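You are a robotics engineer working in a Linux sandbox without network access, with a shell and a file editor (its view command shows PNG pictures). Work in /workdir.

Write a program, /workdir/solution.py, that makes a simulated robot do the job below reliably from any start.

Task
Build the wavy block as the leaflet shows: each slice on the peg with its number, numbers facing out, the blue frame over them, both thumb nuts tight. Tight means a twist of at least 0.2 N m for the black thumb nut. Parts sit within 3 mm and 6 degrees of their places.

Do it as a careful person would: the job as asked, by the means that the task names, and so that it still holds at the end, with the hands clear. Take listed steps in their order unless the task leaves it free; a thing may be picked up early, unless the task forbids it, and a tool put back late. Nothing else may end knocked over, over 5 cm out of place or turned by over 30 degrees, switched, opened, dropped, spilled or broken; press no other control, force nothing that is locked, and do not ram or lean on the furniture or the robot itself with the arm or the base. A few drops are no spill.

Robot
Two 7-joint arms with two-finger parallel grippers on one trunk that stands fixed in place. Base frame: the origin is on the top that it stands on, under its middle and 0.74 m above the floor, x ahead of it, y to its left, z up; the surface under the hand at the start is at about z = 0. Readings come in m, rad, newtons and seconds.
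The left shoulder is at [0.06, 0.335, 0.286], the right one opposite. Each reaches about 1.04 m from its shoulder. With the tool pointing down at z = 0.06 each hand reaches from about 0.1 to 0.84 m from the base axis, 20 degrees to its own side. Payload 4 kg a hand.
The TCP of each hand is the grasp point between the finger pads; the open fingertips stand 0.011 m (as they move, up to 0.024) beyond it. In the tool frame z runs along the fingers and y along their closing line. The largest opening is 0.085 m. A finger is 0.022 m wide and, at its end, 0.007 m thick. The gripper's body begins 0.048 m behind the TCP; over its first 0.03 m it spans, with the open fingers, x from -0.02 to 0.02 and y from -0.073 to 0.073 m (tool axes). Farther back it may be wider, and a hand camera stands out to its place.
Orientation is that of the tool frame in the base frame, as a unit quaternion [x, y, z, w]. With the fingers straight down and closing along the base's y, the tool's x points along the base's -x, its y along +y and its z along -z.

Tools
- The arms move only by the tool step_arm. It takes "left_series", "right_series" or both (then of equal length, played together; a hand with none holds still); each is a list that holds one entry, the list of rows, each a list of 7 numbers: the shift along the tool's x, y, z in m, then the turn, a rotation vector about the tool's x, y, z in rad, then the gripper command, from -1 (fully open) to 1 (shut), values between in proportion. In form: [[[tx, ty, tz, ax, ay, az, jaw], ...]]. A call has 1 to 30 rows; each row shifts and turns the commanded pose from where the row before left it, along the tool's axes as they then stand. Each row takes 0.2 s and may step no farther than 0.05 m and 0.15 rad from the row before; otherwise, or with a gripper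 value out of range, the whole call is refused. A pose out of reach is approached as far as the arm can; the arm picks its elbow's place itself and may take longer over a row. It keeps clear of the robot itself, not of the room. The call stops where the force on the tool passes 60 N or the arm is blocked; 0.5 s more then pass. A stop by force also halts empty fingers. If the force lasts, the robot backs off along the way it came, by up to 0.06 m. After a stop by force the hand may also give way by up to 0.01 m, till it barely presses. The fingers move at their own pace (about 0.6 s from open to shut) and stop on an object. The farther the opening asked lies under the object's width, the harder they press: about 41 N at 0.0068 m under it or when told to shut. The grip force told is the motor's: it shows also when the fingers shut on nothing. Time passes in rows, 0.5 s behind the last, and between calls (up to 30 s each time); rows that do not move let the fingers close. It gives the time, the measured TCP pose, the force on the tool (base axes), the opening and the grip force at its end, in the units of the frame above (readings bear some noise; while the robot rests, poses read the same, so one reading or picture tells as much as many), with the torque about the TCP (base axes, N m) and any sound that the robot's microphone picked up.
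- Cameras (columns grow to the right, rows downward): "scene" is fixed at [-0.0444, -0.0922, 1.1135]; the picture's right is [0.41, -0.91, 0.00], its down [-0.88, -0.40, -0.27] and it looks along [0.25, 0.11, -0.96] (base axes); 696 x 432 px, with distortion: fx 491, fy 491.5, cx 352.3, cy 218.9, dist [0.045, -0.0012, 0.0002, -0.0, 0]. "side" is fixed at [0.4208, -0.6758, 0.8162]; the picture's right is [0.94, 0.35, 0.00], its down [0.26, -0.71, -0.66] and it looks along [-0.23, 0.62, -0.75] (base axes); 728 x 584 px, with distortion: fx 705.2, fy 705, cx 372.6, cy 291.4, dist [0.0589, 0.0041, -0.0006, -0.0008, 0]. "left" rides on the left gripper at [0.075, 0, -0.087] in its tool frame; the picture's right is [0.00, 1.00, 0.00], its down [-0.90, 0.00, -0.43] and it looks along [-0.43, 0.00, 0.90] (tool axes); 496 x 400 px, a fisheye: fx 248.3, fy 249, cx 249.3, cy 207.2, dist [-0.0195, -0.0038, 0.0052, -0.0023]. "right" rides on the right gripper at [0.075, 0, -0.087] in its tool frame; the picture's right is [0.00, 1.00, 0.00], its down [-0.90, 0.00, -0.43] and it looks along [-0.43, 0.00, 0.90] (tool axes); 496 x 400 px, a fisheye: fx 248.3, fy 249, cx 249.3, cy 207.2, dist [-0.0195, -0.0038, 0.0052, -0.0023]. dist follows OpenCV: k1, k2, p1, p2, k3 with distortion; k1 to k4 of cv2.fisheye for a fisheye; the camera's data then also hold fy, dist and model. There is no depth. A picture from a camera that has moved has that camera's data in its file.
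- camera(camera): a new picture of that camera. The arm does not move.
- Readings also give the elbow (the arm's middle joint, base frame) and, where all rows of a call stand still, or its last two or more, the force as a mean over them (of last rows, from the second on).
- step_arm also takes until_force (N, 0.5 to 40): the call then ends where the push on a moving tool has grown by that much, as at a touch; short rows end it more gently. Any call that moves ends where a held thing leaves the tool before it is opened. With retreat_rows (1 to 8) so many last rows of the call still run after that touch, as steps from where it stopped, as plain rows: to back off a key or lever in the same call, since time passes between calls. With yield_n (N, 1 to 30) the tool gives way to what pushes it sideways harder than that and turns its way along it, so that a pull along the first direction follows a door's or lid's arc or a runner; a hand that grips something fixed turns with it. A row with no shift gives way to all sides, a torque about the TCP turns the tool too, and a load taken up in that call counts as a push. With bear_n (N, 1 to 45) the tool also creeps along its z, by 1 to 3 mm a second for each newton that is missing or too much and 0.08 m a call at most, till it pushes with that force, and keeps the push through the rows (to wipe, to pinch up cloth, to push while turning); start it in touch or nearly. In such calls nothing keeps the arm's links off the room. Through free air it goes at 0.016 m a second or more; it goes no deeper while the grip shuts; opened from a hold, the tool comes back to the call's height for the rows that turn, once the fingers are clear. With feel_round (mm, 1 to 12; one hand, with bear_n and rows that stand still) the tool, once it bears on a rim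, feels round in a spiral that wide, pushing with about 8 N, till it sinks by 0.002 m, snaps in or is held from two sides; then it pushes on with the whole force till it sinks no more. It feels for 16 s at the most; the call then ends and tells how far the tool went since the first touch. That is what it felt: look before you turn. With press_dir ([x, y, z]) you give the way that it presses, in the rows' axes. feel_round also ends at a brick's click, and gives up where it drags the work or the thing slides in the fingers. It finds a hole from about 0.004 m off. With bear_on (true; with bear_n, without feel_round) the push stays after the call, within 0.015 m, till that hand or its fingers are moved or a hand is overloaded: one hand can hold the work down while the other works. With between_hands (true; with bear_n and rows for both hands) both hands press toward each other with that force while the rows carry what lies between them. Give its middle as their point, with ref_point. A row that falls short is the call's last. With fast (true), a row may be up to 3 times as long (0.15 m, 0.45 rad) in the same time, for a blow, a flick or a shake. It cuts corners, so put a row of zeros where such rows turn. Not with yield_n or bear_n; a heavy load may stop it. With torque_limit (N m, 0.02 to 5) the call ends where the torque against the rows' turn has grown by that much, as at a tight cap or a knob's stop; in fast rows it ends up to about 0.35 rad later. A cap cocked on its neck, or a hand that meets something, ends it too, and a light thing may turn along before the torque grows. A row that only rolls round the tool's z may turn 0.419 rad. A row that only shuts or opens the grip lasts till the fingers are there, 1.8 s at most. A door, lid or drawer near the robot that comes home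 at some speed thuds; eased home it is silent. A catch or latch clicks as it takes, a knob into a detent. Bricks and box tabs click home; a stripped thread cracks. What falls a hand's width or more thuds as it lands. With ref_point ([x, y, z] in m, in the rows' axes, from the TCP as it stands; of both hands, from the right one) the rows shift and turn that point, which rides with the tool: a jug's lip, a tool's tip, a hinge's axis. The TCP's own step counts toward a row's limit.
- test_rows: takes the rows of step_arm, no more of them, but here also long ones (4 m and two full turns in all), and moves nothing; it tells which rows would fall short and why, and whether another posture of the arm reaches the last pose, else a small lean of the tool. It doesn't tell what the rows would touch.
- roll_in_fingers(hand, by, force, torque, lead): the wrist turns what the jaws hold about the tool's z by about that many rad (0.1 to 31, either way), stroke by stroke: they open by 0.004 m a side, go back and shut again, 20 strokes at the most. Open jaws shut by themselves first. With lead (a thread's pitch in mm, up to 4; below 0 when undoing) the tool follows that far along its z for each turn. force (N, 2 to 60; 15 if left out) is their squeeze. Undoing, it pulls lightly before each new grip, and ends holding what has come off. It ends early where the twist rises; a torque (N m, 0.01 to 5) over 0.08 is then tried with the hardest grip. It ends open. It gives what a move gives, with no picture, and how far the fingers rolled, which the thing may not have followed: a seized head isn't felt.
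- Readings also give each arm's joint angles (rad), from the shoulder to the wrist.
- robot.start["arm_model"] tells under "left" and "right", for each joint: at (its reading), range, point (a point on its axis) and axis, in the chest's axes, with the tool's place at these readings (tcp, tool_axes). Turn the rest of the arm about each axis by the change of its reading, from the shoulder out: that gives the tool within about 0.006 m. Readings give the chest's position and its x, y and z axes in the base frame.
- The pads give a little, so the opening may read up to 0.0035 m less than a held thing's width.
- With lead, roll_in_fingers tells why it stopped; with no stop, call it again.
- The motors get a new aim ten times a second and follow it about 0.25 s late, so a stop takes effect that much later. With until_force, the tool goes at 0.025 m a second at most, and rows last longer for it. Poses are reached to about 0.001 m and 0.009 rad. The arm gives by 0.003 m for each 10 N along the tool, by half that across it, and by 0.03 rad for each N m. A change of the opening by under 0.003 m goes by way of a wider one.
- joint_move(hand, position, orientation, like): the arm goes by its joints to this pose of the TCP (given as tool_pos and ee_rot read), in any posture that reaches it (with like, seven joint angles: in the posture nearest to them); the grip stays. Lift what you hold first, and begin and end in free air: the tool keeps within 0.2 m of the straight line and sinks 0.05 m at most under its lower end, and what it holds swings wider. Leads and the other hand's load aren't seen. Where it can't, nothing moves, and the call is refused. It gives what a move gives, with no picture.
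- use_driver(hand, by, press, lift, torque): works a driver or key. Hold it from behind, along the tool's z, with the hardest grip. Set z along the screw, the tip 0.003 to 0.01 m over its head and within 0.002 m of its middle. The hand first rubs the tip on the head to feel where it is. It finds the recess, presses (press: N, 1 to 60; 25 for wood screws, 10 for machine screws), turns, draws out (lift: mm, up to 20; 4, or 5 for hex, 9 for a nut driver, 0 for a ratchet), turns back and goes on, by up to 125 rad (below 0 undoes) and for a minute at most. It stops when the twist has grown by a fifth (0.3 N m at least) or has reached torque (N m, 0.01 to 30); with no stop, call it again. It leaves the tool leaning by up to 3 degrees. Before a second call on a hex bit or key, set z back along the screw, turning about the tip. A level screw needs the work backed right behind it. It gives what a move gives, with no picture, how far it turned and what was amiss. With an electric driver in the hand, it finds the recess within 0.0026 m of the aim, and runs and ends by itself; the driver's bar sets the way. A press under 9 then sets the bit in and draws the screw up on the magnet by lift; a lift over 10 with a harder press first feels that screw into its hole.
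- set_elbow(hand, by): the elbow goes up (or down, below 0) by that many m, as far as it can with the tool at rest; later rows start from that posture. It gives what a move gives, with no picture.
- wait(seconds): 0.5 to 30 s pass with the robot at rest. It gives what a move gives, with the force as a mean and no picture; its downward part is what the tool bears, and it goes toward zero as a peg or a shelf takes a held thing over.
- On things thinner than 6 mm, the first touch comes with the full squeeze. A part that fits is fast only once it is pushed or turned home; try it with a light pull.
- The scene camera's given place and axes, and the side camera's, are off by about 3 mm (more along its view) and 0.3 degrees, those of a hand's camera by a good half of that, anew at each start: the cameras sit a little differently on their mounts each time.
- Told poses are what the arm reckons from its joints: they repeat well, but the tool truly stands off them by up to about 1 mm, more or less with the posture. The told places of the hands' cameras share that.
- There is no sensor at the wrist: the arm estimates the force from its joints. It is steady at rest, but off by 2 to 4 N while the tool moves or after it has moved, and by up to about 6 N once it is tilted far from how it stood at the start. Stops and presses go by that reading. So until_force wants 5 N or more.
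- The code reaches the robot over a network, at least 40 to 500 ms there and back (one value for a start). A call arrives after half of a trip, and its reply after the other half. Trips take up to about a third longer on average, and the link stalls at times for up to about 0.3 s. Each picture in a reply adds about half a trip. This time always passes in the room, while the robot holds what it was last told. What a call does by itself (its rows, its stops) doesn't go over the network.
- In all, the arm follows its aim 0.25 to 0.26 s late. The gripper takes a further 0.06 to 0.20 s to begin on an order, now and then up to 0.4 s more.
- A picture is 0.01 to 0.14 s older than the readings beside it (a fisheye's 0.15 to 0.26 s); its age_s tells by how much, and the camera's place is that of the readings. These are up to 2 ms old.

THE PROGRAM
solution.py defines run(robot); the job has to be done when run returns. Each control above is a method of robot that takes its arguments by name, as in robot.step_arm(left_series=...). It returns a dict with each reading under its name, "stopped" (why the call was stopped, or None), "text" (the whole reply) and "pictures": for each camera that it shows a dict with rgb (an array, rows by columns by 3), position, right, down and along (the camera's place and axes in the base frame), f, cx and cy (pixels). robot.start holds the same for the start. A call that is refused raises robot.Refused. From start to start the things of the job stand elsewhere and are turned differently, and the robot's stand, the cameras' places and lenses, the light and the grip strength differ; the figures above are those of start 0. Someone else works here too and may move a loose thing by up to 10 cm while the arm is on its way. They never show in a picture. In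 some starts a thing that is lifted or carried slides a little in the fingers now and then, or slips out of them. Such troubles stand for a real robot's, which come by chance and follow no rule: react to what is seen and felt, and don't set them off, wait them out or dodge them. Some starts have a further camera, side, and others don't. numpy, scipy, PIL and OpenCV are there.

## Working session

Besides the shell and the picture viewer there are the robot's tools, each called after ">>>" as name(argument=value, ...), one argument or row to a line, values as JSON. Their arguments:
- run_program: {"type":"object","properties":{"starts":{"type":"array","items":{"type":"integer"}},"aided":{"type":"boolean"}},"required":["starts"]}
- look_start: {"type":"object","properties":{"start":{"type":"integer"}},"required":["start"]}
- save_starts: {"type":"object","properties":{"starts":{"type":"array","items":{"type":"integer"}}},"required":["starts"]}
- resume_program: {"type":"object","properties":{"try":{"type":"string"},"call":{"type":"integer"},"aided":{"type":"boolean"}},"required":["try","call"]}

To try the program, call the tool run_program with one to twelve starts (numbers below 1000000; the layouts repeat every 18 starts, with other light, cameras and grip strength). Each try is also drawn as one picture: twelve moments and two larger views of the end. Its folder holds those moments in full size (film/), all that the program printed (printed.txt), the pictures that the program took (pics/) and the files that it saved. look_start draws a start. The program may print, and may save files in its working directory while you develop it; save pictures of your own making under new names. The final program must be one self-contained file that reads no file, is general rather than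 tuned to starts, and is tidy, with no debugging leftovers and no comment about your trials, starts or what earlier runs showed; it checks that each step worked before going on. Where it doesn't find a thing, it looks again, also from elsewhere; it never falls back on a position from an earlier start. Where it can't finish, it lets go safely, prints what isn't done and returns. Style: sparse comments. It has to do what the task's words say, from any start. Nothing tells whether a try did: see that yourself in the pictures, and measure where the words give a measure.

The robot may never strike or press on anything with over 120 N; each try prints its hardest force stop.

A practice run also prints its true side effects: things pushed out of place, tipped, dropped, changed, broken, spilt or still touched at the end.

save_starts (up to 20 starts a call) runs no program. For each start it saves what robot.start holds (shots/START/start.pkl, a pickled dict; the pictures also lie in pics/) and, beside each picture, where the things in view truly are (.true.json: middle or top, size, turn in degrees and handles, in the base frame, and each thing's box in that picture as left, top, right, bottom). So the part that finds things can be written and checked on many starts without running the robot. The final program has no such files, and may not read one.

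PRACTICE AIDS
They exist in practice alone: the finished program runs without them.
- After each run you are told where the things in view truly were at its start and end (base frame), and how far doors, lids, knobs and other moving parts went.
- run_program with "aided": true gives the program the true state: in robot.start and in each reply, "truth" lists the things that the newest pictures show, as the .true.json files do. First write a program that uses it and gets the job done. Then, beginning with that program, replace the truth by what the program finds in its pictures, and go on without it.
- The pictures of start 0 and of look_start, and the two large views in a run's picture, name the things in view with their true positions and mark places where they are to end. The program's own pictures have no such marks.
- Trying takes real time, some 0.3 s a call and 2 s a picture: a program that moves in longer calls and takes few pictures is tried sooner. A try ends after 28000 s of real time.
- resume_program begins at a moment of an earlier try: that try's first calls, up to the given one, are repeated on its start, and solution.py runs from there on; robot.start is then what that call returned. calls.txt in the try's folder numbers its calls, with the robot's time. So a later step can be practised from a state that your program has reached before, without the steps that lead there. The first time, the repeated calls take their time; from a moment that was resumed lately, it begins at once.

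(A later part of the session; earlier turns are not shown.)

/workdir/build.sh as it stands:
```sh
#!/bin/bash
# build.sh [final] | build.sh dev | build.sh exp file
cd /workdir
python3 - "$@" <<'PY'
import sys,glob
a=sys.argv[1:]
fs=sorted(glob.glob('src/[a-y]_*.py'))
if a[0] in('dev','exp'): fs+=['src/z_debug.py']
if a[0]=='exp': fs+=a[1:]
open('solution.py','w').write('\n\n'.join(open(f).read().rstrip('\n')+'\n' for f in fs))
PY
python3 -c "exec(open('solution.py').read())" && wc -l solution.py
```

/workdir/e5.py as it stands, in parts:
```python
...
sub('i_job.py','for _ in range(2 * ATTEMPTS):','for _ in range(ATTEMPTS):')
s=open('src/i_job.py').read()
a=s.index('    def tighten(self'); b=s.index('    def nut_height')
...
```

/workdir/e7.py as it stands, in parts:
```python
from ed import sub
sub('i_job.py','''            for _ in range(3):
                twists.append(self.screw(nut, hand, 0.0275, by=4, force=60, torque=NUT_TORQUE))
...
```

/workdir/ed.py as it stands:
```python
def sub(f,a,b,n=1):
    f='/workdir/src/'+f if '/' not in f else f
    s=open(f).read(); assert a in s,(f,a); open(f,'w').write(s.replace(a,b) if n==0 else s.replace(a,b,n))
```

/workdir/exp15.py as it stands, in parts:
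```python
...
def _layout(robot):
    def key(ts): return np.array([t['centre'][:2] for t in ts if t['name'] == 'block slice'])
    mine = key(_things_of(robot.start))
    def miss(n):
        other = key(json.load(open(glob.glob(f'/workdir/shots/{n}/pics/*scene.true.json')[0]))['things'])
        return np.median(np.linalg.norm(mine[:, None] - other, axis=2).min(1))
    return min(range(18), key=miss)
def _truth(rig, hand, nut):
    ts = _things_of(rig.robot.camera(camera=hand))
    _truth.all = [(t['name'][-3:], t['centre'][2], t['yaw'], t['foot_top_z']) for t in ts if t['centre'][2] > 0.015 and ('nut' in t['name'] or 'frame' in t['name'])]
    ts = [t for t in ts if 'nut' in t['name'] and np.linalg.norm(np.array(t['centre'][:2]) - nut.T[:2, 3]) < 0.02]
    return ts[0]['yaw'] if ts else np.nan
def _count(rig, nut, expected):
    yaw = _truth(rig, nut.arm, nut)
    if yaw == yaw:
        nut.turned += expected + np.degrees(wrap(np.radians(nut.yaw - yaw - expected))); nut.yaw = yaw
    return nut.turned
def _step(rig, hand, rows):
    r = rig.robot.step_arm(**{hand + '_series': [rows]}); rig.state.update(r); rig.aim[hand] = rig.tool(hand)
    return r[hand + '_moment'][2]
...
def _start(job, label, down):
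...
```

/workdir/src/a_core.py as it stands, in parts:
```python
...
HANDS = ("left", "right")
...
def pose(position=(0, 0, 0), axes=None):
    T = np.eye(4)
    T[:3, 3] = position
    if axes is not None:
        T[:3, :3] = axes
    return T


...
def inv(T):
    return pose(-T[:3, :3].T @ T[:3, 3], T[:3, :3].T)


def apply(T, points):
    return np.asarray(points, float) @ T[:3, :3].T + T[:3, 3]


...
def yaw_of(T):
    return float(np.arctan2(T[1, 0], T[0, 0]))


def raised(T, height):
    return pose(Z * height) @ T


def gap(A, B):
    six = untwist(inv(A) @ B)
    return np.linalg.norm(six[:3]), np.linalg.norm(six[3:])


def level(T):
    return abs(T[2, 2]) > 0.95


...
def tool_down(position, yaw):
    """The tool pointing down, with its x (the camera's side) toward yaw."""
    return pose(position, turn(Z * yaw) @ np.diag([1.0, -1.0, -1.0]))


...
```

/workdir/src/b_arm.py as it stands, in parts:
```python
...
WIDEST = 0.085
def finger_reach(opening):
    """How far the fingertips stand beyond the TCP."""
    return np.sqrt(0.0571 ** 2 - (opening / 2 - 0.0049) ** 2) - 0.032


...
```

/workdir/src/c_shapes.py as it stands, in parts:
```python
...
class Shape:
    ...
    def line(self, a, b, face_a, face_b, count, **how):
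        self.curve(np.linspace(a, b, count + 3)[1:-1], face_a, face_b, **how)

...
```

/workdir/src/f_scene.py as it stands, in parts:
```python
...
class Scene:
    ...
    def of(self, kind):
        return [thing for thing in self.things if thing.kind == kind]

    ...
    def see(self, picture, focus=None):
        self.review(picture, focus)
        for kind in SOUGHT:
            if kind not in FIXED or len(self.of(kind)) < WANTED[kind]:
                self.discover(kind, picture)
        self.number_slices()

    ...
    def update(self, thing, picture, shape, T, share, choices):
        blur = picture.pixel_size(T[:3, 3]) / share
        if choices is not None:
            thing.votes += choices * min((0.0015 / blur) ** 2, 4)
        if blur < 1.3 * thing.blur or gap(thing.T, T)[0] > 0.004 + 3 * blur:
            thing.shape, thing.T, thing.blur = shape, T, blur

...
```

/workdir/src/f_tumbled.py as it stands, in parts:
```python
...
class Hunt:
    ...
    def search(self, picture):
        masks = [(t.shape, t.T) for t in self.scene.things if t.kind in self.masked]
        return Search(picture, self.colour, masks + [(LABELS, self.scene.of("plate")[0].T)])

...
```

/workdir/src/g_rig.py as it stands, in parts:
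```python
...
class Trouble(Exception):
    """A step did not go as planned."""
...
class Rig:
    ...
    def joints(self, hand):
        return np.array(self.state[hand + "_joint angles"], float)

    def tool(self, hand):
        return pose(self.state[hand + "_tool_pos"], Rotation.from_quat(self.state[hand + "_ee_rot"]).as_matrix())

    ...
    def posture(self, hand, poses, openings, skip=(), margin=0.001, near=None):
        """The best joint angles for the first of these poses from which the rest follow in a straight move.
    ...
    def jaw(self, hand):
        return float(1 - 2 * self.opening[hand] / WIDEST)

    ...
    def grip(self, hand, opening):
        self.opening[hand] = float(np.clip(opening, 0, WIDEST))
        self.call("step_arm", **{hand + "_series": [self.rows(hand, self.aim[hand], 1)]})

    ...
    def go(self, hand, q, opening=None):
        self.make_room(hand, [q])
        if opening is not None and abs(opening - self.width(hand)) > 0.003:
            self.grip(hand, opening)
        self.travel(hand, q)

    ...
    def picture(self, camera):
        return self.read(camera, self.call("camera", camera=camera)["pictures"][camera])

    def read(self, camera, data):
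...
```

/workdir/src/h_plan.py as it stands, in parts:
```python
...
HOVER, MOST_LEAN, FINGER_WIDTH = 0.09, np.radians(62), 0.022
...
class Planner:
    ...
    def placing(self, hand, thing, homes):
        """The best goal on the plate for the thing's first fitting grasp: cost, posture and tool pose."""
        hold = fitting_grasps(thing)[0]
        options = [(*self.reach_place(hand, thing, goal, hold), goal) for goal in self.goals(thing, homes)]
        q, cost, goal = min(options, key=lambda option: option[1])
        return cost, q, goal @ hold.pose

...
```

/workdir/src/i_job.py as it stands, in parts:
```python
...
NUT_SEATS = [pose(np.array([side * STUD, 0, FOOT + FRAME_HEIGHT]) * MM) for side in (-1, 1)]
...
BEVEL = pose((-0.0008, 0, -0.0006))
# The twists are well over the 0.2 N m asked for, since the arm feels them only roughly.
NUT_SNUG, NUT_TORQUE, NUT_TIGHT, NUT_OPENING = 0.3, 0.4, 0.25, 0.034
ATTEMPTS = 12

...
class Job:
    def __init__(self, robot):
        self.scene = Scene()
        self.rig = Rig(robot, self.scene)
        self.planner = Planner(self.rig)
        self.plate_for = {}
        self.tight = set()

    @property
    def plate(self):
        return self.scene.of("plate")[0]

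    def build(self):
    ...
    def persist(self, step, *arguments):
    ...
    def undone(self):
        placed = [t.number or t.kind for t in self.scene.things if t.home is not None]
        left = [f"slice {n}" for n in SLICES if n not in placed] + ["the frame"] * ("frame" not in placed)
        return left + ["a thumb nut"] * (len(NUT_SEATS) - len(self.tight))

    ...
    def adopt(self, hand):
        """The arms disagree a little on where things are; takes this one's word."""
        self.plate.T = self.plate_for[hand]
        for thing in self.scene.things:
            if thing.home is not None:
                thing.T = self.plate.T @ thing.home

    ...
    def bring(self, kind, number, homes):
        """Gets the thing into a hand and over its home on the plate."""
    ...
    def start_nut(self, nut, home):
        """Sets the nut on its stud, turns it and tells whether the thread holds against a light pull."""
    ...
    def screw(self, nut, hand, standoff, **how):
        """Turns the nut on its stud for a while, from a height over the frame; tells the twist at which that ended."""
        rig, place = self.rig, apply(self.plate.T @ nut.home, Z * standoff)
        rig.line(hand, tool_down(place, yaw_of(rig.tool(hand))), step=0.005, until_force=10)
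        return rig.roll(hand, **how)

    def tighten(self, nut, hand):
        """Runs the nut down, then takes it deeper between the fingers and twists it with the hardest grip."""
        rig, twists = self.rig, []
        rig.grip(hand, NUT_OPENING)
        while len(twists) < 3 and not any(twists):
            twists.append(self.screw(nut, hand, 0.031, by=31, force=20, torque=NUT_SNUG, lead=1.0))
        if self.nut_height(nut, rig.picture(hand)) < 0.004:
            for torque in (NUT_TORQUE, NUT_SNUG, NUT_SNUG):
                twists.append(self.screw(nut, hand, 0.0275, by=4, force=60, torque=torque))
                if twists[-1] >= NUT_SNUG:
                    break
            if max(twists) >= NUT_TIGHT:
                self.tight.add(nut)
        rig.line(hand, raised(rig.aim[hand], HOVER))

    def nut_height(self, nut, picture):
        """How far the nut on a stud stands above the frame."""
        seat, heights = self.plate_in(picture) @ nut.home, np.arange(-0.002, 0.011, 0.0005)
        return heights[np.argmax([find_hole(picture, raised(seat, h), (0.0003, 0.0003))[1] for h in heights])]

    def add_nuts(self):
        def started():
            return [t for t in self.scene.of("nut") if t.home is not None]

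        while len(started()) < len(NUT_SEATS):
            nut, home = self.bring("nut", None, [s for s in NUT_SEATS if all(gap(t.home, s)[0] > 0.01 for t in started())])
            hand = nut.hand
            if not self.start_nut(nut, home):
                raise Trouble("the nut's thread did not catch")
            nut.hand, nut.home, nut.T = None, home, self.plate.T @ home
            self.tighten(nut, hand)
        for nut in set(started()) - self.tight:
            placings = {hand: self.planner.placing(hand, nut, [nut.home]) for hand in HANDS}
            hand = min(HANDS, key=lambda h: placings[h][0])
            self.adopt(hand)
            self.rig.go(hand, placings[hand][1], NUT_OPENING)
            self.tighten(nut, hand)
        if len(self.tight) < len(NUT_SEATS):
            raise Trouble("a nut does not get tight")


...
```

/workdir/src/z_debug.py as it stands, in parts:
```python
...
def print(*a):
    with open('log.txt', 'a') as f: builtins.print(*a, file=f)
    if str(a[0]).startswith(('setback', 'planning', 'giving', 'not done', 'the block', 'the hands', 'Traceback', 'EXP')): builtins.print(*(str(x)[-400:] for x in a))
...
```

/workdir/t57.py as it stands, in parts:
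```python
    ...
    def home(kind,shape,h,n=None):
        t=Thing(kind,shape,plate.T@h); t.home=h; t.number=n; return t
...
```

```bash
cd /workdir; sed -n 1,60p src/b_arm.py; cat > exp16.py <<'E'
def _call2(rig, hand, rows, **how):
    r = rig.robot.step_arm(**{hand + '_series': [rows]}, **how); rig.state.update(r); rig.aim[hand] = rig.tool(hand)
    return r
def run(robot):
    job = Job(robot); rig = job.rig
    for camera in ("scene", *HANDS):
        job.scene.see(rig.read(camera, rig.state["pictures"][camera]))
    job.search(lambda: job.scene.of("plate") and job.scene.of("leaflet"))
    for hand in HANDS:
        job.persist(job.calibrate, hand)
    nut = _start(job, 'first', 36); hand = nut.arm
    seat = job.plate.T @ nut.home
    for opening, bear in ((0, 25), (0, 40), (0.010, 25), (0.010, 40), (0.016, 40)):
        yaw = yaw_of(rig.tool(hand))
        rig.line(hand, tool_down(apply(seat, Z * 0.05), yaw))
        rig.grip(hand, opening); jaw = rig.jaw(hand)
        back = rig.joints(hand)[6] * rig.arms[hand].signs[6] + 1.3; n = int(abs(back) / 0.4) + 1
        _step(rig, hand, [[0, 0, 0, 0, 0, -back / n, jaw]] * n)
        base = np.mean([_step(rig, hand, [[0, 0, 0, 0, 0, 0.02, jaw]]) for _ in range(10)][2:])
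        rig.line(hand, tool_down(apply(seat, Z * 0.034), yaw_of(rig.tool(hand))), step=0.003, until_force=6)
        z = rig.tool(hand)[2, 3]; M = []
        for i in range(14):
            r = _call2(rig, hand, [[0, 0, 0, 0, 0, 0.05, jaw]] * 2, bear_n=bear, bear_on=True)
            M.append(r[hand + '_moment'][2])
        info = (r[hand + '_ft_force'], r[hand + '_tool_pos'], r[hand + '_gripper_width'], r['stopped'], r['time_s'])
        yaw = _truth(rig, hand, nut)
        rig.line(hand, raised(rig.aim[hand], 0.01))
        after = np.mean([_step(rig, hand, [[0, 0, 0, 0, 0, 0.02, jaw]]) for _ in range(10)][2:])
        M = np.array(M) - (base + after) / 2
        print('EXP', opening, bear, 'touch %.4f base %.2f %.2f mean %.3f' % (z, base, after, M[1:].mean()), M.round(2), info, yaw)
    rig.line(hand, raised(rig.aim[hand], HOVER))
E
./build.sh exp exp15.py exp16.py
```

```text
# ---------------------------------------------------------------- arms

CAMERA_IN_TOOL = pose((0.075, 0, -0.0876), Rotation.from_matrix(
    np.c_[[0, 1, 0], [-0.903, 0, -0.4296], [-0.4296, 0, 0.903]]).as_matrix())
WIDEST = 0.085


def finger_reach(opening):
    """How far the fingertips stand beyond the TCP."""
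    return np.sqrt(0.0571 ** 2 - (opening / 2 - 0.0049) ** 2) - 0.032


def hand_balls(opening):
    """The hand as rows of x, y, z, radius in the tool frame."""
    tip, half = finger_reach(opening), opening / 2
    balls = [(0, 0, -0.068, 0.021), (0, 0, -0.112, 0.044), (0, 0, -0.165, 0.042), (0, 0, -0.215, 0.04),
             (0, 0, -0.262, 0.042), (0.081, 0, -0.099, 0.025), (0.055, 0, -0.16, 0.024)]
    for s in (-1, 1):
        for x in (-0.0075, 0, 0.0075):
            balls += [(x, s * (half + 0.0037), tip - 0.004, 0.004), (x, s * (half + 0.0045), tip - 0.011, 0.0045)]
        for x in (-0.005, 0.005):
            balls += [(x, s * (half + 0.007), tip - 0.021, 0.007), (x, s * (half + 0.009), tip - 0.032, 0.009)]
        balls += [(0, s * (half + 0.014), tip - 0.047, 0.016), (0, s * (0.6 * half + 0.029), -0.066, 0.02),
                  (0, s * 0.025, -0.069, 0.021), (0, s * 0.045, -0.092, 0.024), (0.052, s * 0.03, -0.16, 0.022),
                  (0, s * 0.015, -0.31, 0.047)]
    return np.array(balls)


def spin(axis, angles):
    K = np.cross(np.eye(3), axis)
    angles = np.asarray(angles)[..., None, None]
    return np.eye(3) + np.sin(angles) * K + (1 - np.cos(angles)) * (K @ K)


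class Arm:
    def __init__(self, model, chest):
        points, axes = np.array(model["point"], float), unit(np.array(model["axis"], float))
        tool = pose(model["tcp"], np.array(model["tool_axes"]).T)
        for i, angle in enumerate(model["at"]):
            back = pose(points[i]) @ pose(axes=turn(-axes[i] * angle)) @ pose(-points[i])
            points[i + 1:], axes[i + 1:] = apply(back, points[i + 1:]), axes[i + 1:] @ back[:3, :3].T
            tool = back @ tool
        self.points, self.axes = points + chest, np.round(axes)
        self.signs = self.axes.sum(1)
        self.tool = pose(tool[:3, 3] + chest, np.round(tool[:3, :3]))
        self.range = np.array(model["range"], float)
        self.shoulder = self.points[1]
        self.upper = self.points[3, 2] - self.points[1, 2]
        self.fore = self.points[5, 2] - self.points[3, 2]
        self.wrist = self.tool[2, 3] - self.points[5, 2]

    def forward(self, q):
        """Tool poses and the places of the joints for rows of joint angles."""
        q = np.atleast_2d(q)
        R, t = np.tile(np.eye(3), (len(q), 1, 1)), np.zeros((len(q), 3))
        joints = []
        for i, point in enumerate(self.points):
            joints.append(R @ point + t)
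            R = R @ spin(self.axes[i], q[:, i])
            t = joints[-1] - R @ point
2353 solution.py
```

>>> run_program(
  starts=[75],
  aided=true,
)

```text
start 75: the program ran to its end; ended at 495 s after 252 calls; force stops 0; side effects: none; picture: runs/033_start75/film.png
truly, at the start (base frame, m): block slice middle [0.408, -0.348, 0.026], turned -130.0 degrees; block slice middle [0.186, 0.343, 0.022], turned -140.0 degrees; block slice middle [0.167, -0.024, 0.029], turned -153.0 degrees; block slice middle [0.366, 0.319, 0.034], turned -81.0 degrees; block slice middle [0.577, -0.192, 0.035], turned -24.0 degrees; block slice middle [0.294, -0.239, 0.034], turned -91.0 degrees; block slice middle [0.277, 0.27, 0.029], turned 155.0 degrees; block slice middle [0.435, 0.152, 0.027], turned -97.0 degrees; blue clamp frame middle [0.399, -0.038, 0.007], turned -82.0 degrees; black thumb nut middle [0.391, 0.261, 0.008], turned -150.0 degrees; black thumb nut middle [0.255, -0.194, 0.008], turned -171.0 degrees; leaflet middle [0.607, 0.078, 0.133], turned -95.0 degrees; filament spool middle [0.605, -0.41, 0.033], turned 90.0 degrees
truly, at the end (base frame, m): block slice middle [0.408, -0.348, 0.026], turned -130.0 degrees; block slice middle [0.186, 0.343, 0.022], turned -140.0 degrees; block slice middle [0.167, -0.024, 0.029], turned -153.0 degrees; block slice middle [0.366, 0.319, 0.034], turned -81.0 degrees; block slice middle [0.577, -0.192, 0.035], turned -24.0 degrees; block slice middle [0.294, -0.239, 0.034], turned -91.0 degrees; block slice middle [0.277, 0.27, 0.029], turned 155.0 degrees; block slice middle [0.435, 0.152, 0.027], turned -97.0 degrees; blue clamp frame middle [0.399, -0.038, 0.007], turned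 -82.0 degrees; black thumb nut middle [0.29, -0.054, 0.041], turned 150.0 degrees; black thumb nut middle [0.255, -0.194, 0.008], turned -171.0 degrees; leaflet middle [0.607, 0.078, 0.133], turned -95.0 degrees; filament spool middle [0.605, -0.41, 0.033], turned 90.0 degrees
EXP first left started [('nut', 0.047, -89.0, [0.039, 0.054])]
EXP first rolled 14.0 None 802.0
EXP first rolled 28.0 None 1602.0
EXP first rolled 36.01 None 1921.0
EXP 0 25 touch 0.0730 base 0.10 0.08 mean 0.110 [0.12 0.13 0.05 0.12 0.06 0.18 0.07 0.11 0.19 0.06 0.16 0.21 0.04 0.1 ] ([-8.5, 3.6, 23.9], [0.2864, -0.0566, 0.0726], 0.0, None, 328.9) 150.0
EXP 0 40 touch 0.0727 base 0.08 0.18 mean 0.184 [0.12 0.04 0.23 0.3  0.15 0.32 0.23 0.3  0.21 0.24 0.14 0.07 0.01 0.16] ([-8.9, 6.3, 41.2], [0.2881, -0.0554, 0.0726], 0.0, None, 368.1) 150.0
EXP 0.01 25 touch 0.0732 base 0.08 0.09 mean 0.133 [ 0.14  0.12  0.2   0.2   0.22  0.09  0.08  0.06 -0.05  0.09  0.15  0.19  0.1   0.29] ([-5.2, 3.1, 28.0], [0.291, -0.0538, 0.0731], 0.0099, None, 407.1) 150.0
EXP 0.01 40 touch 0.0734 base 0.12 0.18 mean 0.140 [ 0.03  0.28  0.09 -0.01 -0.02  0.17  0.36  0.19 -0.08  0.25  0.29 -0.04  0.19  0.21] ([-9.6, 9.2, 39.7], [0.2878, -0.0532, 0.0731], 0.0105, None, 445.7) 150.0
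EXP 0.016 40 touch 0.0731 base 0.11 0.11 mean 0.268 [0.09 0.33 0.32 0.23 0.24 0.18 0.15 0.28 0.31 0.26 0.33 0.29 0.26 0.29] ([-13.1, 10.9, 39.8], [0.2854, -0.0524, 0.0729], 0.0173, None, 484.0) 150.0
```

```bash
cd /workdir; sed -n '/^def tool_down/,/^$/p;/^def over/,/^$/p;/^def raised/,/^$/p;/^def steps/,/^$/p' src/*.py; sed -n '/def placing/,/^$/p' src/h_plan.py; cat > exp17.py <<'E'
def _orbit_plan(job, nut, hand):
    rig, seat = job.rig, job.plate.T @ nut.home
    outward = yaw_of(job.plate.T) + np.pi * (nut.home[0, 3] < 0)
    options = []
    for side, middle in itertools.product((1, -1), (0, 0.7, -0.7, 1.3, -1.3)):
        def at(angle, height):
            T = tool_down(apply(seat, Z * (0.0035 + finger_reach(WIDEST) + height)), 0)
            want = outward + middle + angle
            T = tool_down(T[:3, 3], want - np.arctan2(*(-side * T[1::-1, 1])))
            return T @ pose(-side * Y * (WIDEST / 2 - 0.017))
        poses = [at(0.45, HOVER), at(0.45, 0), at(0, 0), at(-0.45, 0)]
        q, cost = rig.posture(hand, poses, (WIDEST,), skip=[nut, *job.scene.of('frame')])
        options.append((cost, side, middle, q, poses))
    print('EXP costs', [round(o[0], 2) for o in options])
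    return min(options, key=lambda o: o[0])
def run(robot):
    job = Job(robot); rig = job.rig
    for camera in ("scene", *HANDS):
        job.scene.see(rig.read(camera, rig.state["pictures"][camera]))
    job.search(lambda: job.scene.of("plate") and job.scene.of("leaflet"))
    for hand in HANDS:
        job.persist(job.calibrate, hand)
    job.persist(job.add_frame)
    nut = _start(job, 'first', 39); hand = nut.arm
    t = job.screw(nut, hand, 0.0275, by=4, force=60, torque=0.4)
    print('EXP pinch', t, _count(rig, nut, 0))
    rig.line(hand, raised(rig.aim[hand], HOVER))
    cost, side, middle, q, poses = _orbit_plan(job, nut, hand)
    print('EXP', side, middle)
    rig.go(hand, q, WIDEST)
    axis = (job.plate.T @ nut.home)[:3, 3]
    def reading(r):
        F, p = np.array(r[hand + '_ft_force']), np.array(r[hand + '_tool_pos'])
        f = rig.tool(hand)[:3, :3].T @ F
        return r[hand + '_moment'][2] + np.cross(p - axis, F)[2], f[0], f[1], f[2], p[2] * 1000
    for mode, N in (('bear', 25), ('bear', 32), ('pos', 32), ('bear', 38), ('pos', 38)):
        rig.line(hand, poses[1], until_force=10)
        free = reading(rig.state)
        rig.line(hand, poses[1] @ pose(-side * Y * 0.008), step=0.002, until_force=6)
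        out = []
        if mode == 'pos':
            r = _call2(rig, hand, [[0, -side * 0.003, 0, 0, 0, 0, -1]])
            for _ in range(2):
                r = _call2(rig, hand, [[0, -side * 0.00017 * (N - abs(reading(r)[2])), 0, 0, 0, 0, -1]])
        for i in range(8):
            c = (inv(rig.tool(hand)) @ np.r_[axis, 1])[:3] * (1, 1, 0)
            how = dict(bear_n=N, bear_on=True, press_dir=[0, -side, 0]) if mode == 'bear' else {}
            r = _call2(rig, hand, [[0, 0, 0, 0, 0, 0.056, -1]] * 2, ref_point=c.tolist(), **how)
            out.append(reading(r) + (c[0] * 1000, c[1] * 1000))
            if r['stopped']: print('EXP stopped', r['stopped'])
        out = np.array(out)
        print('EXP', mode, N, 'free', np.round(free, 2), 'T', out[:, 0].round(2), 'Fx', out[:, 1].round(), 'Fy', out[:, 2].round(), 'w', rig.state[hand + '_gripper_width'])
        print('EXP   Fz', out[:, 3].round(), 'z', out[:, 4].round(1), 'cx', out[:, 5].round(1), 'cy', out[:, 6].round(1))
        _call2(rig, hand, [[0, side * 0.003, 0, 0, 0, 0, -1]] * 4)
        print('EXP   angle', _count(rig, nut, 0), _truth.all, 'free', np.round(reading(rig.state), 2), rig.state['time_s'])
        rig.line(hand, raised(rig.aim[hand], 0.02)); rig.line(hand, raised(poses[1], 0.02))
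    rig.line(hand, raised(rig.aim[hand], HOVER))
E
./build.sh exp exp15.py exp16.py exp17.py
```

```text
def raised(T, height):
    return pose(Z * height) @ T

def tool_down(position, yaw):
    """The tool pointing down, with its x (the camera's side) toward yaw."""
    return pose(position, turn(Z * yaw) @ np.diag([1.0, -1.0, -1.0]))

def steps(count, span=2 * np.pi):
    return np.arange(count) * span / count

def over(tool, height):
    """The tool drawn back as straight upward as it can be without moving along the fingers' closing line."""
    return pose(height * unit(Z - tool[2, 1] * tool[:3, 1])) @ tool

    def placing(self, hand, thing, homes):
        """The best goal on the plate for the thing's first fitting grasp: cost, posture and tool pose."""
        hold = fitting_grasps(thing)[0]
        options = [(*self.reach_place(hand, thing, goal, hold), goal) for goal in self.goals(thing, homes)]
        q, cost, goal = min(options, key=lambda option: option[1])
        return cost, q, goal @ hold.pose

2412 solution.py
```

>>> run_program(
  starts=[75,48],
  aided=true,
)

```text
start 75: the program ran to its end; ended at 488 s after 174 calls; force stops 0; side effects: none; picture: runs/034_start75/film.png
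truly, at the start (base frame, m): block slice middle [0.408, -0.348, 0.026], turned -130.0 degrees; block slice middle [0.186, 0.343, 0.022], turned -140.0 degrees; block slice middle [0.167, -0.024, 0.029], turned -153.0 degrees; block slice middle [0.366, 0.319, 0.034], turned -81.0 degrees; block slice middle [0.577, -0.192, 0.035], turned -24.0 degrees; block slice middle [0.294, -0.239, 0.034], turned -91.0 degrees; block slice middle [0.277, 0.27, 0.029], turned 155.0 degrees; block slice middle [0.435, 0.152, 0.027], turned -97.0 degrees; blue clamp frame middle [0.399, -0.038, 0.007], turned -82.0 degrees; black thumb nut middle [0.391, 0.261, 0.008], turned -150.0 degrees; black thumb nut middle [0.255, -0.194, 0.008], turned -171.0 degrees; leaflet middle [0.607, 0.078, 0.133], turned -95.0 degrees; filament spool middle [0.605, -0.41, 0.033], turned 90.0 degrees
truly, at the end (base frame, m): block slice middle [0.408, -0.348, 0.026], turned -130.0 degrees; block slice middle [0.186, 0.343, 0.022], turned -140.0 degrees; block slice middle [0.167, -0.024, 0.029], turned -153.0 degrees; block slice middle [0.366, 0.319, 0.034], turned -81.0 degrees; block slice middle [0.577, -0.192, 0.035], turned -24.0 degrees; block slice middle [0.294, -0.239, 0.034], turned -91.0 degrees; block slice middle [0.277, 0.27, 0.029], turned 155.0 degrees; block slice middle [0.435, 0.152, 0.027], turned -97.0 degrees; blue clamp frame middle [0.29, 0.06, 0.026], turned 90.0 degrees; black thumb nut middle [0.29, -0.054, 0.041], turned 36.0 degrees; black thumb nut middle [0.255, -0.194, 0.008], turned -171.0 degrees; leaflet middle [0.607, 0.078, 0.133], turned -95.0 degrees
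9.  6.  6.  4.  4.] z [46.7 47.1 47.5 48.5 49.1 50.1 50.9 50.9] cx [-0.3  0.9  2.   3.   2.5  2.1  0.8 -0.1] cy [-30.5 -30.9 -31.5 -31.3 -31.  -31.2 -31.3 -31.4]
EXP   angle 2212.0 [('ame', 0.026, 90.0, [0.019, 0.033]), ('nut', 0.041, 40.0, [0.033, 0.048])] free [ 0.07 -1.88 -6.17  0.36 49.5 ] 411.7
EXP bear 32 free [ 0.01  0.45 -1.47  1.18 45.5 ] T [0.07 0.13 0.19 0.31 0.14 0.31 0.17 0.21] Fx [ -2.  -6. -10. -14. -16. -11. -12. -13.] Fy [-19. -31. -31. -28. -27. -28. -28. -27.] w 0.0857
EXP   Fz [10. 15. 15. 15. 14. 12.  8. 11.] z [45.  44.7 44.7 45.  44.7 46.3 47.4 47.5] cx [0.2 1.6 2.8 4.1 4.9 5.7 3.9 3. ] cy [-30.4 -31.  -31.5 -31.3 -31.5 -31.2 -31.5 -31.6]
EXP   angle 2213.0 [('ame', 0.026, 90.0, [0.019, 0.033]), ('nut', 0.041, 39.0, [0.033, 0.048])] free [  0.31 -14.77 -25.26   4.7   49.8 ] 427.9
EXP pos 32 free [-0.04 -0.45 -0.25  1.5  47.1 ] T [ 0.11  0.2   0.19  0.22  0.1   0.11 -0.02  0.27] Fx [-2. -3. -5. -5. -4. -5. -4. -3.] Fy [-17. -16. -14. -12. -12. -12. -10.  -9.] w 0.0857
EXP   Fz [ 8.  7.  5.  4.  1. -1.  1.  1.] z [47.2 47.3 48.7 49.2 49.2 49.3 49.2 49.1] cx [ 0.1  1.4  2.6  1.4  1.5 -0.4 -0.9 -3.2] cy [-30.7 -30.7 -31.3 -31.1 -30.9 -30.9 -31.4 -31.1]
EXP   angle 2216.0 [('ame', 0.026, 90.0, [0.019, 0.033]), ('nut', 0.041, 36.0, [0.033, 0.048])] free [ 0.06  0.34 -1.48  2.51 47.5 ] 447.0
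EXP stopped stopped in row 2 (right hand): the arm was blocked (hand on something outside); the commanded pose is now the measured one
EXP bear 38 free [ 0.19  1.48 -0.17  2.6  46.9 ] T [ 0.07  0.15  0.15  0.21  0.04 -0.03 -0.08  0.02] Fx [ -1.  -6.  -8. -10.  -0.  -0.  -4.  -8.] Fy [-19. -30. -31. -30.  -4. -21. -35. -33.] w 0.0857
EXP   Fz [10. 16. 15. 16.  2.  9. 12. 14.] z [47.2 46.7 46.9 47.1 48.2 47.9 47.7 48.3] cx [-0.2  1.1  2.2  3.   3.7  2.9  4.7  6.2] cy [-30.  -30.8 -31.  -31.2 -30.9 -30.  -30.5 -30.8]
EXP   angle 2216.0 [('ame', 0.026, 90.0, [0.019, 0.033]), ('nut', 0.041, 36.0, [0.033, 0.048])] free [  0.12  -9.32 -21.99   6.94  49.3 ] 464.2
EXP pos 38 free [ 0.1   1.38  0.69  0.91 47.7 ] T [0.17 0.14 0.09 0.15 0.12 0.2  0.09 0.08] Fx [-4. -8. -6. -7. -7. -6. -7. -5.] Fy [-19. -19. -17. -16. -15. -16. -14. -13.] w 0.0857
EXP   Fz [11.  9.  5.  5.  2.  1. -0.  1.] z [48.  48.  49.6 50.1 50.3 50.5 50.6 50.8] cx [-0.1  1.4  2.1  0.9  1.  -0.8 -1.8 -3.4] cy [-30.6 -30.7 -30.9 -31.4 -31.1 -30.9 -31.1 -31.3]
EXP   angle 2216.0 [('ame', 0.026, 90.0, [0.019, 0.033]), ('nut', 0.041, 36.0, [0.033, 0.048])] free [ 0.12  0.48  0.43  1.8  47.8 ] 483.1

start 48: the program ran to its end; ended at 458 s after 159 calls; force stops 0; side effects: none; picture: runs/034_start48/film.png
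truly, at the start (base frame, m): block slice middle [0.459, -0.458, 0.026], turned -174.0 degrees; block slice middle [0.096, 0.098, 0.022], turned 62.0 degrees; block slice middle [0.233, -0.343, 0.029], turned -95.0 degrees; block slice middle [0.401, 0.121, 0.034], turned -54.0 degrees; block slice middle [0.33, -0.497, 0.035], turned 86.0 degrees; block slice middle [0.135, -0.387, 0.034], turned -80.0 degrees; block slice middle [0.273, 0.088, 0.029], turned -180.0 degrees; block slice middle [0.484, 0.142, 0.027], turned 114.0 degrees; blue clamp frame middle [0.456, -0.105, 0.007], turned -90.0 degrees; black thumb nut middle [0.167, 0.177, 0.008], turned 47.0 degrees; black thumb nut middle [0.334, -0.443, 0.008], turned -53.0 degrees; leaflet middle [0.612, -0.173, 0.133], turned -91.0 degrees; filament spool middle [0.605, -0.61, 0.033], turned 90.0 degrees
truly, at the end (base frame, m): block slice middle [0.459, -0.458, 0.026], turned -174.0 degrees; block slice middle [0.096, 0.098, 0.022], turned 62.0 degrees; block slice middle [0.233, -0.343, 0.029], turned -95.0 degrees; block slice middle [0.401, 0.121, 0.034], turned -54.0 degrees; block slice middle [0.33, -0.497, 0.035], turned 86.0 degrees; block slice middle [0.135, -0.387, 0.034], turned -80.0 degrees; block slice middle [0.273, 0.088, 0.029], turned -180.0 degrees; block slice middle [0.484, 0.142, 0.027], turned 114.0 degrees; blue clamp frame middle [0.29, -0.14, 0.026], turned -90.0 degrees; black thumb nut middle [0.167, 0.177, 0.008], turned 47.0 degrees; black thumb nut middle [0.29, -0.026, 0.041], turned 69.0 degrees; leaflet middle [0.612, -0.173, 0.133], turned -91.0 degrees; filament spool middle [0.605, 0.33, 0.033], turned 90.0 degrees
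9, 0.033]), ('nut', 0.041, 70.0, [0.033, 0.048])] free [ 0.05  8.59 11.53  1.52 44.9 ] 379.1
EXP stopped stopped in row 2 (right hand): the arm was blocked (hand on something outside); the commanded pose is now the measured one
EXP bear 32 free [-0.22 -0.49 -2.02 -1.3  47.4 ] T [-0.12 -0.02  0.1   0.04 -0.12  0.03 -0.05  0.05] Fx [ 3.  7.  9. 13. -0.  0.  7.  9.] Fy [19. 27. 26. 26. -1. 18. 31. 29.] w 0.0858
EXP   Fz [-4. -6. -3. -3. -2. -6. -6. -6.] z [46.  45.  44.5 44.2 44.3 43.1 42.7 43. ] cx [-0.1 -1.5 -3.1 -4.7 -5.7 -6.2 -7.8 -9.4] cy [28.7 28.8 29.2 29.3 28.8 27.9 28.4 28.9]
EXP   angle 2223.0 [('ame', 0.026, -90.0, [0.019, 0.033]), ('nut', 0.041, 69.0, [0.033, 0.048])] free [ 0.05 11.54 15.48 -5.64 43.4 ] 396.2
EXP pos 32 free [-0.04 -0.88 -2.35 -1.1  47.  ] T [ 0.06  0.08  0.12  0.04  0.   -0.1  -0.05  0.1 ] Fx [ 3.  5.  8. 10.  7.  5.  4.  4.] Fy [18. 15. 13. 13. 12. 11.  9. 11.] w 0.0858
EXP   Fz [-5. -4. -1. -1. -1.  2.  3.  2.] z [45.6 45.6 45.4 44.9 44.6 44.9 45.2 45.4] cx [ 0.4 -1.1 -2.2 -1.5  0.4  1.   2.9  4.5] cy [28.9 29.2 29.3 29.4 29.1 29.3 29.4 29.6]
EXP   angle 2223.0 [('ame', 0.026, -90.0, [0.019, 0.033]), ('nut', 0.041, 69.0, [0.033, 0.048])] free [-0.19 -0.83 -0.65 -1.61 47.9 ] 415.9
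EXP stopped stopped in row 2 (right hand): the arm was blocked (hand on something outside); the commanded pose is now the measured one
EXP stopped stopped in row 2 (right hand): the arm was blocked (hand on something outside); the commanded pose is now the measured one
EXP bear 38 free [ 0.02 -0.26 -1.55 -2.7  47.1 ] T [ 0.06 -0.05  0.11 -0.18  0.08  0.05  0.14 -0.09] Fx [ 2.  7. 10. -1.  0.  3.  4. -1.] Fy [17. 27. 26.  0. 20. 30. 32.  3.] w 0.0851
EXP   Fz [-3. -3. -3. -2. -8. -7. -4. -3.] z [45.8 44.6 43.7 43.6 42.1 41.5 41.3 42.2] cx [ -0.2  -1.5  -2.9  -4.6  -5.7  -7.2  -8.8 -10.6] cy [28.7 28.9 29.1 29.1 27.9 28.5 28.2 28.4]
EXP   angle 2223.0 [('ame', 0.026, -90.0, [0.019, 0.033]), ('nut', 0.041, 69.0, [0.033, 0.048])] free [ 0.03 -0.92 -2.14 -0.62 43.  ] 433.9
EXP pos 38 free [-0.14 -0.42 -1.81 -0.3  47.5 ] T [-0.12  0.17  0.12  0.07 -0.01  0.   -0.09  0.04] Fx [3. 7. 8. 8. 8. 7. 6. 4.] Fy [19. 17. 15. 13. 13. 11. 13.  9.] w 0.0858
EXP   Fz [-4. -6. -2. -1. -1. -1.  0.  2.] z [46.4 46.1 45.8 45.4 45.1 45.1 45.4 45.7] cx [ 0.1 -1.2 -2.8 -2.2 -0.7  0.7  1.7  3.4] cy [29.1 29.2 29.4 29.5 29.3 29.3 29.4 29.8]
EXP   angle 2223.0 [('ame', 0.026, -90.0, [0.019, 0.033]), ('nut', 0.041, 69.0, [0.033, 0.048])] free [-0.1   0.82 -2.18 -0.1  47.8 ] 453.0
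```

```bash
cd /workdir; grep -h "EXP pinch\|EXP first rolled 39" runs/034_*/log.txt; cp -r src src_bak9; python3 - <<'E'
from ed import sub
sub('i_job.py','''# The twists are well over the 0.2 N m asked for, since the arm feels them only roughly.
NUT_SNUG, NUT_TORQUE, NUT_TIGHT, NUT_OPENING = 0.3, 0.4, 0.25, 0.034
''','''# The twists tried in turn are over the 0.2 N m asked for, since the arm feels them only roughly.
NUT_TWISTS = (0.4, 0.4, 0.3, 0.25)
# A nut that has just caught bears lightly on the frame after this many rad; alone, it would tip the frame beyond that.
NUT_RUN = 35
NUT_OPENING = 0.034
''')
sub('i_job.py','''        self.tight = set()
''','''        self.started, self.tight = [], []
''')
s=open('src/i_job.py').read()
a=s.index('    def tighten(self, nut, hand):'); b=s.index('    def nut_height(')
s=s[:a]+'''    def run_down(self, nut, hand):
        rig, left = self.rig, NUT_RUN
        rig.grip(hand, NUT_OPENING)
        while left > 0.1 and not self.screw(nut, hand, 0.031, by=min(left, 31), force=20, torque=0.3, lead=1.0):
            left -= max(rig.state["fingers rolled"], 1)
        rig.line(hand, raised(rig.aim[hand], HOVER))

    def tighten(self, nut):
        """Twists the nut with the hardest grip; tells whether it then sits on the frame and has been felt to be tight."""
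        rig = self.rig
        placings = {hand: self.planner.placing(hand, nut, [nut.home]) for hand in HANDS}
        hand = min(HANDS, key=lambda h: placings[h][0])
        self.adopt(hand)
        rig.go(hand, placings[hand][1], NUT_OPENING)
        felt = any(self.screw(nut, hand, 0.0275, by=4, force=60, torque=goal) >= goal for goal in NUT_TWISTS)
        height = self.nut_height(nut, rig.picture(hand))
        rig.line(hand, raised(rig.aim[hand], HOVER))
        return felt and height < 0.004

'''+s[b:]
a=s.index('    def add_nuts(self):'); b=s.index('def run(robot)')
s=s[:a]+'''    def add_nuts(self):
        """Runs both nuts down before it tightens either, so that the frame stays level."""
        while len(self.started) < len(NUT_SEATS):
            free = [seat for seat in NUT_SEATS if all(gap(nut.home, seat)[0] > 0.01 for nut in self.started)]
            nut, home = self.bring("nut", None, free)
            hand = nut.hand
            if not self.start_nut(nut, home):
                raise Trouble("the nut's thread did not catch")
            nut.hand, nut.home, nut.T = None, home, self.plate.T @ home
            self.started.append(nut)
            self.run_down(nut, hand)
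        for nut in reversed(self.started):
            if nut not in self.tight and self.tighten(nut):
                self.tight.append(nut)
        if len(self.tight) < len(NUT_SEATS):
            raise Trouble("a nut does not get tight")


'''+s[b:]
open('src/i_job.py','w').write(s)
E
sed -n '/def goals/,/^$/p;/def reach_place/,/^$/p;/def reach(/,/^$/p' src/h_plan.py; sed -n '/^def fitting_grasps/,/^$/p' src/h_plan.py; cat ed.py
```

```text
EXP pinch 0.0 2221.0
EXP pinch 0.0 2211.0
    def reach(self, hand, thing, T, hold, near=None):
        """The posture over the thing at T from which the hand can come down to the grasp, and its cost."""
        tool = T @ hold.pose
        poses = [over(tool, height) for height in (HOVER, HOVER / 2, 0)]
        q, cost = self.rig.posture(hand, poses, (hold.width, hold.opening), [thing], near=near)
        for failed, penalty in self.failures[hand]:
            shift, angle = gap(failed, tool)
            cost += penalty * np.exp(-(shift / 0.04) ** 2 - (angle / 0.4) ** 2)
        return q, cost

    def reach_place(self, hand, thing, goal, hold, near=None):
        """Like reach, for a place on the plate, where a nut needs room for the wrist to turn."""
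        poses = [raised(goal @ hold.pose, height) for height in (HOVER, HOVER / 2, 0)]
        skip = [t for t in self.scene.things if t is thing or t.home is not None or t.kind == "plate"]
        q, cost = self.rig.posture(hand, poses, (hold.width,), skip, near=near)
        if thing.kind == "nut" and q is not None:
            cost += 0.4 * abs(q[6] * self.rig.arms[hand].signs[6] + 2.3)
        return q, cost

    def goals(self, thing, homes):
        turns = {"slice": 1, "frame": 2, "nut": 12}[thing.kind]
        return [self.scene.of("plate")[0].T @ home @ flat(0, 0, yaw) for home in homes for yaw in steps(turns)]

def fitting_grasps(thing):
    """Grasps with which the thing can be brought to its place on the plate."""
    if thing.kind == "slice":
        return [grasp((0.005, 0, max(0.017, thing.shape.high[2] - 0.039)), 0.052, 0.074)]
    if thing.kind == "frame":
        return [grasp((0.02 * np.cos(yaw), 0, 0.0046), 0.0756, WIDEST, yaw) for yaw in steps(2)]
    return [grasp((0, 0, 0.003), 0.0252, 0.045, yaw) for yaw in steps(12)]

def sub(f,a,b,n=1):
    f='/workdir/src/'+f if '/' not in f else f
    s=open(f).read(); assert a in s,(f,a); open(f,'w').write(s.replace(a,b) if n==0 else s.replace(a,b,n))
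```

```bash
cd /workdir; python3 - <<'E'
from ed import sub
sub('i_job.py','''        hand = min(HANDS, key=lambda h: placings[h][0])
        self.adopt(hand)
        rig.go(hand, placings[hand][1], NUT_OPENING)
        felt''','''        hand = min(HANDS, key=lambda h: placings[h][0])
        cost, q, _ = placings[hand]
        if cost == np.inf:
            raise Trouble("neither hand can get over the nut")
        self.adopt(hand)
        rig.go(hand, q, NUT_OPENING)
        felt''')
E
cat > exp18.py <<'E'
_screw, _down = Job.screw, Job.run_down
def _sums(job): return [round(n.turned) for n in job.started], round(sum(n.turned for n in job.started))
def _xdown(self, nut, hand):
    nut.arm, nut.turned, nut.label = hand, 0, str(len(self.started))
    nut.yaw = _truth(self.rig, hand, nut)
    _down(self, nut, hand)
def _xscrew(self, nut, hand, standoff, **how):
    t = _screw(self, nut, hand, standoff, **how); nut.arm = hand
    by = self.rig.state['fingers rolled']
    _count(self.rig, nut, np.degrees(by) - 60 if 'lead' in how else 60 * np.sign(how['by']))
    if 'lead' not in how or nut.turned > 1700: print('EXP', nut.label, hand[0], standoff, how['force'], how['torque'], 'by %.1f' % by, t, *_sums(self))
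    return t
Job.screw, Job.run_down = _xscrew, _xdown
def _own(job, nut, size, rows, calls):
    rig, hand = job.rig, nut.arm
    jaw = 1 - 2 * 0.036 / WIDEST; rig.opening[hand] = 0.036
    back = rig.joints(hand)[6] * rig.arms[hand].signs[6] + 1.8; n = int(abs(back) / 0.4) + 1
    _step(rig, hand, [[0, 0, 0, 0, 0, 0, jaw]])
    _step(rig, hand, [[0, 0, 0, 0, 0, -back / n, jaw]] * n)
    rig.line(hand, tool_down(apply(job.plate.T @ nut.home, Z * 0.028), yaw_of(rig.tool(hand))), step=0.005, until_force=10)
    _step(rig, hand, [[0, 0, 0, 0, 0, 0, 1.0]])
    for _ in range(calls): _step(rig, hand, [[0, 0, 0, 0, 0, size, 1.0]] * rows)
    _step(rig, hand, [[0, 0, 0, 0, 0, 0, jaw]])
    _count(rig, nut, 0); print('EXP own', size, *_sums(job))
def run(robot):
    layout = _layout(robot)
    job = Job(robot); rig = job.rig
    job.build(); print('EXP built', job.undone(), rig.state['time_s'])
    nut = job.started[0]; hand = nut.arm
    rig.go(hand, job.planner.placing(hand, nut, [nut.home])[1], NUT_OPENING)
    if layout == 10:
        for _ in range(2):
            job.screw(nut, hand, 0.0275, by=-2.6, force=60, torque=1.5)
            jaw = 1 - 2 * 0.036 / WIDEST; rig.opening[hand] = 0.036
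            back = rig.joints(hand)[6] * rig.arms[hand].signs[6] + 1.8; n = int(abs(back) / 0.4) + 1
            _step(rig, hand, [[0, 0, 0, 0, 0, 0, jaw]]); _step(rig, hand, [[0, 0, 0, 0, 0, -back / n, jaw]] * n)
            rig.line(hand, tool_down(apply(job.plate.T @ nut.home, Z * 0.028), yaw_of(rig.tool(hand))), step=0.005, until_force=10)
            base = np.mean([_step(rig, hand, [[0, 0, 0, 0, 0, 0.015, jaw]]) for _ in range(20)][2:])
            _step(rig, hand, [[0, 0, 0, 0, 0, 0, 1.0]]); out = []
            for g in range(7):
                M = [_step(rig, hand, [[0, 0, 0, 0, 0, 0.05, 1.0]]) for _ in range(8)]
                _count(rig, nut, 10); out.append((np.mean(M), _sums(job)[1]))
            _step(rig, hand, [[0, 0, 0, 0, 0, 0, jaw]])
            after = np.mean([_step(rig, hand, [[0, 0, 0, 0, 0, 0.015, jaw]]) for _ in range(20)][2:])
            print('EXP base %.2f %.2f' % (base, after), ' '.join('%.2f@%d' % (m - (base + after) / 2, y) for m, y in out))
    else:
        trials = [lambda: job.screw(nut, hand, 0.0275, by=4, force=60, torque=1.5), lambda: _own(job, nut, 0.4, 9, 1),
                  lambda: job.screw(nut, hand, 0.0262, by=4, force=60, torque=1.5), lambda: _own(job, nut, 0.06, 30, 2),
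                  lambda: job.screw(nut, hand, 0.03, by=4, force=60, torque=1.5)]
        k = {3: 0, 12: 1, 13: 2, 17: 3}.get(layout, 4)
        for trial in trials[k:] + trials[:k]:
            trial(); trial()
    rig.line(hand, raised(rig.aim[hand], HOVER))
E
./build.sh exp exp15.py exp18.py
```

```text
2382 solution.py
```

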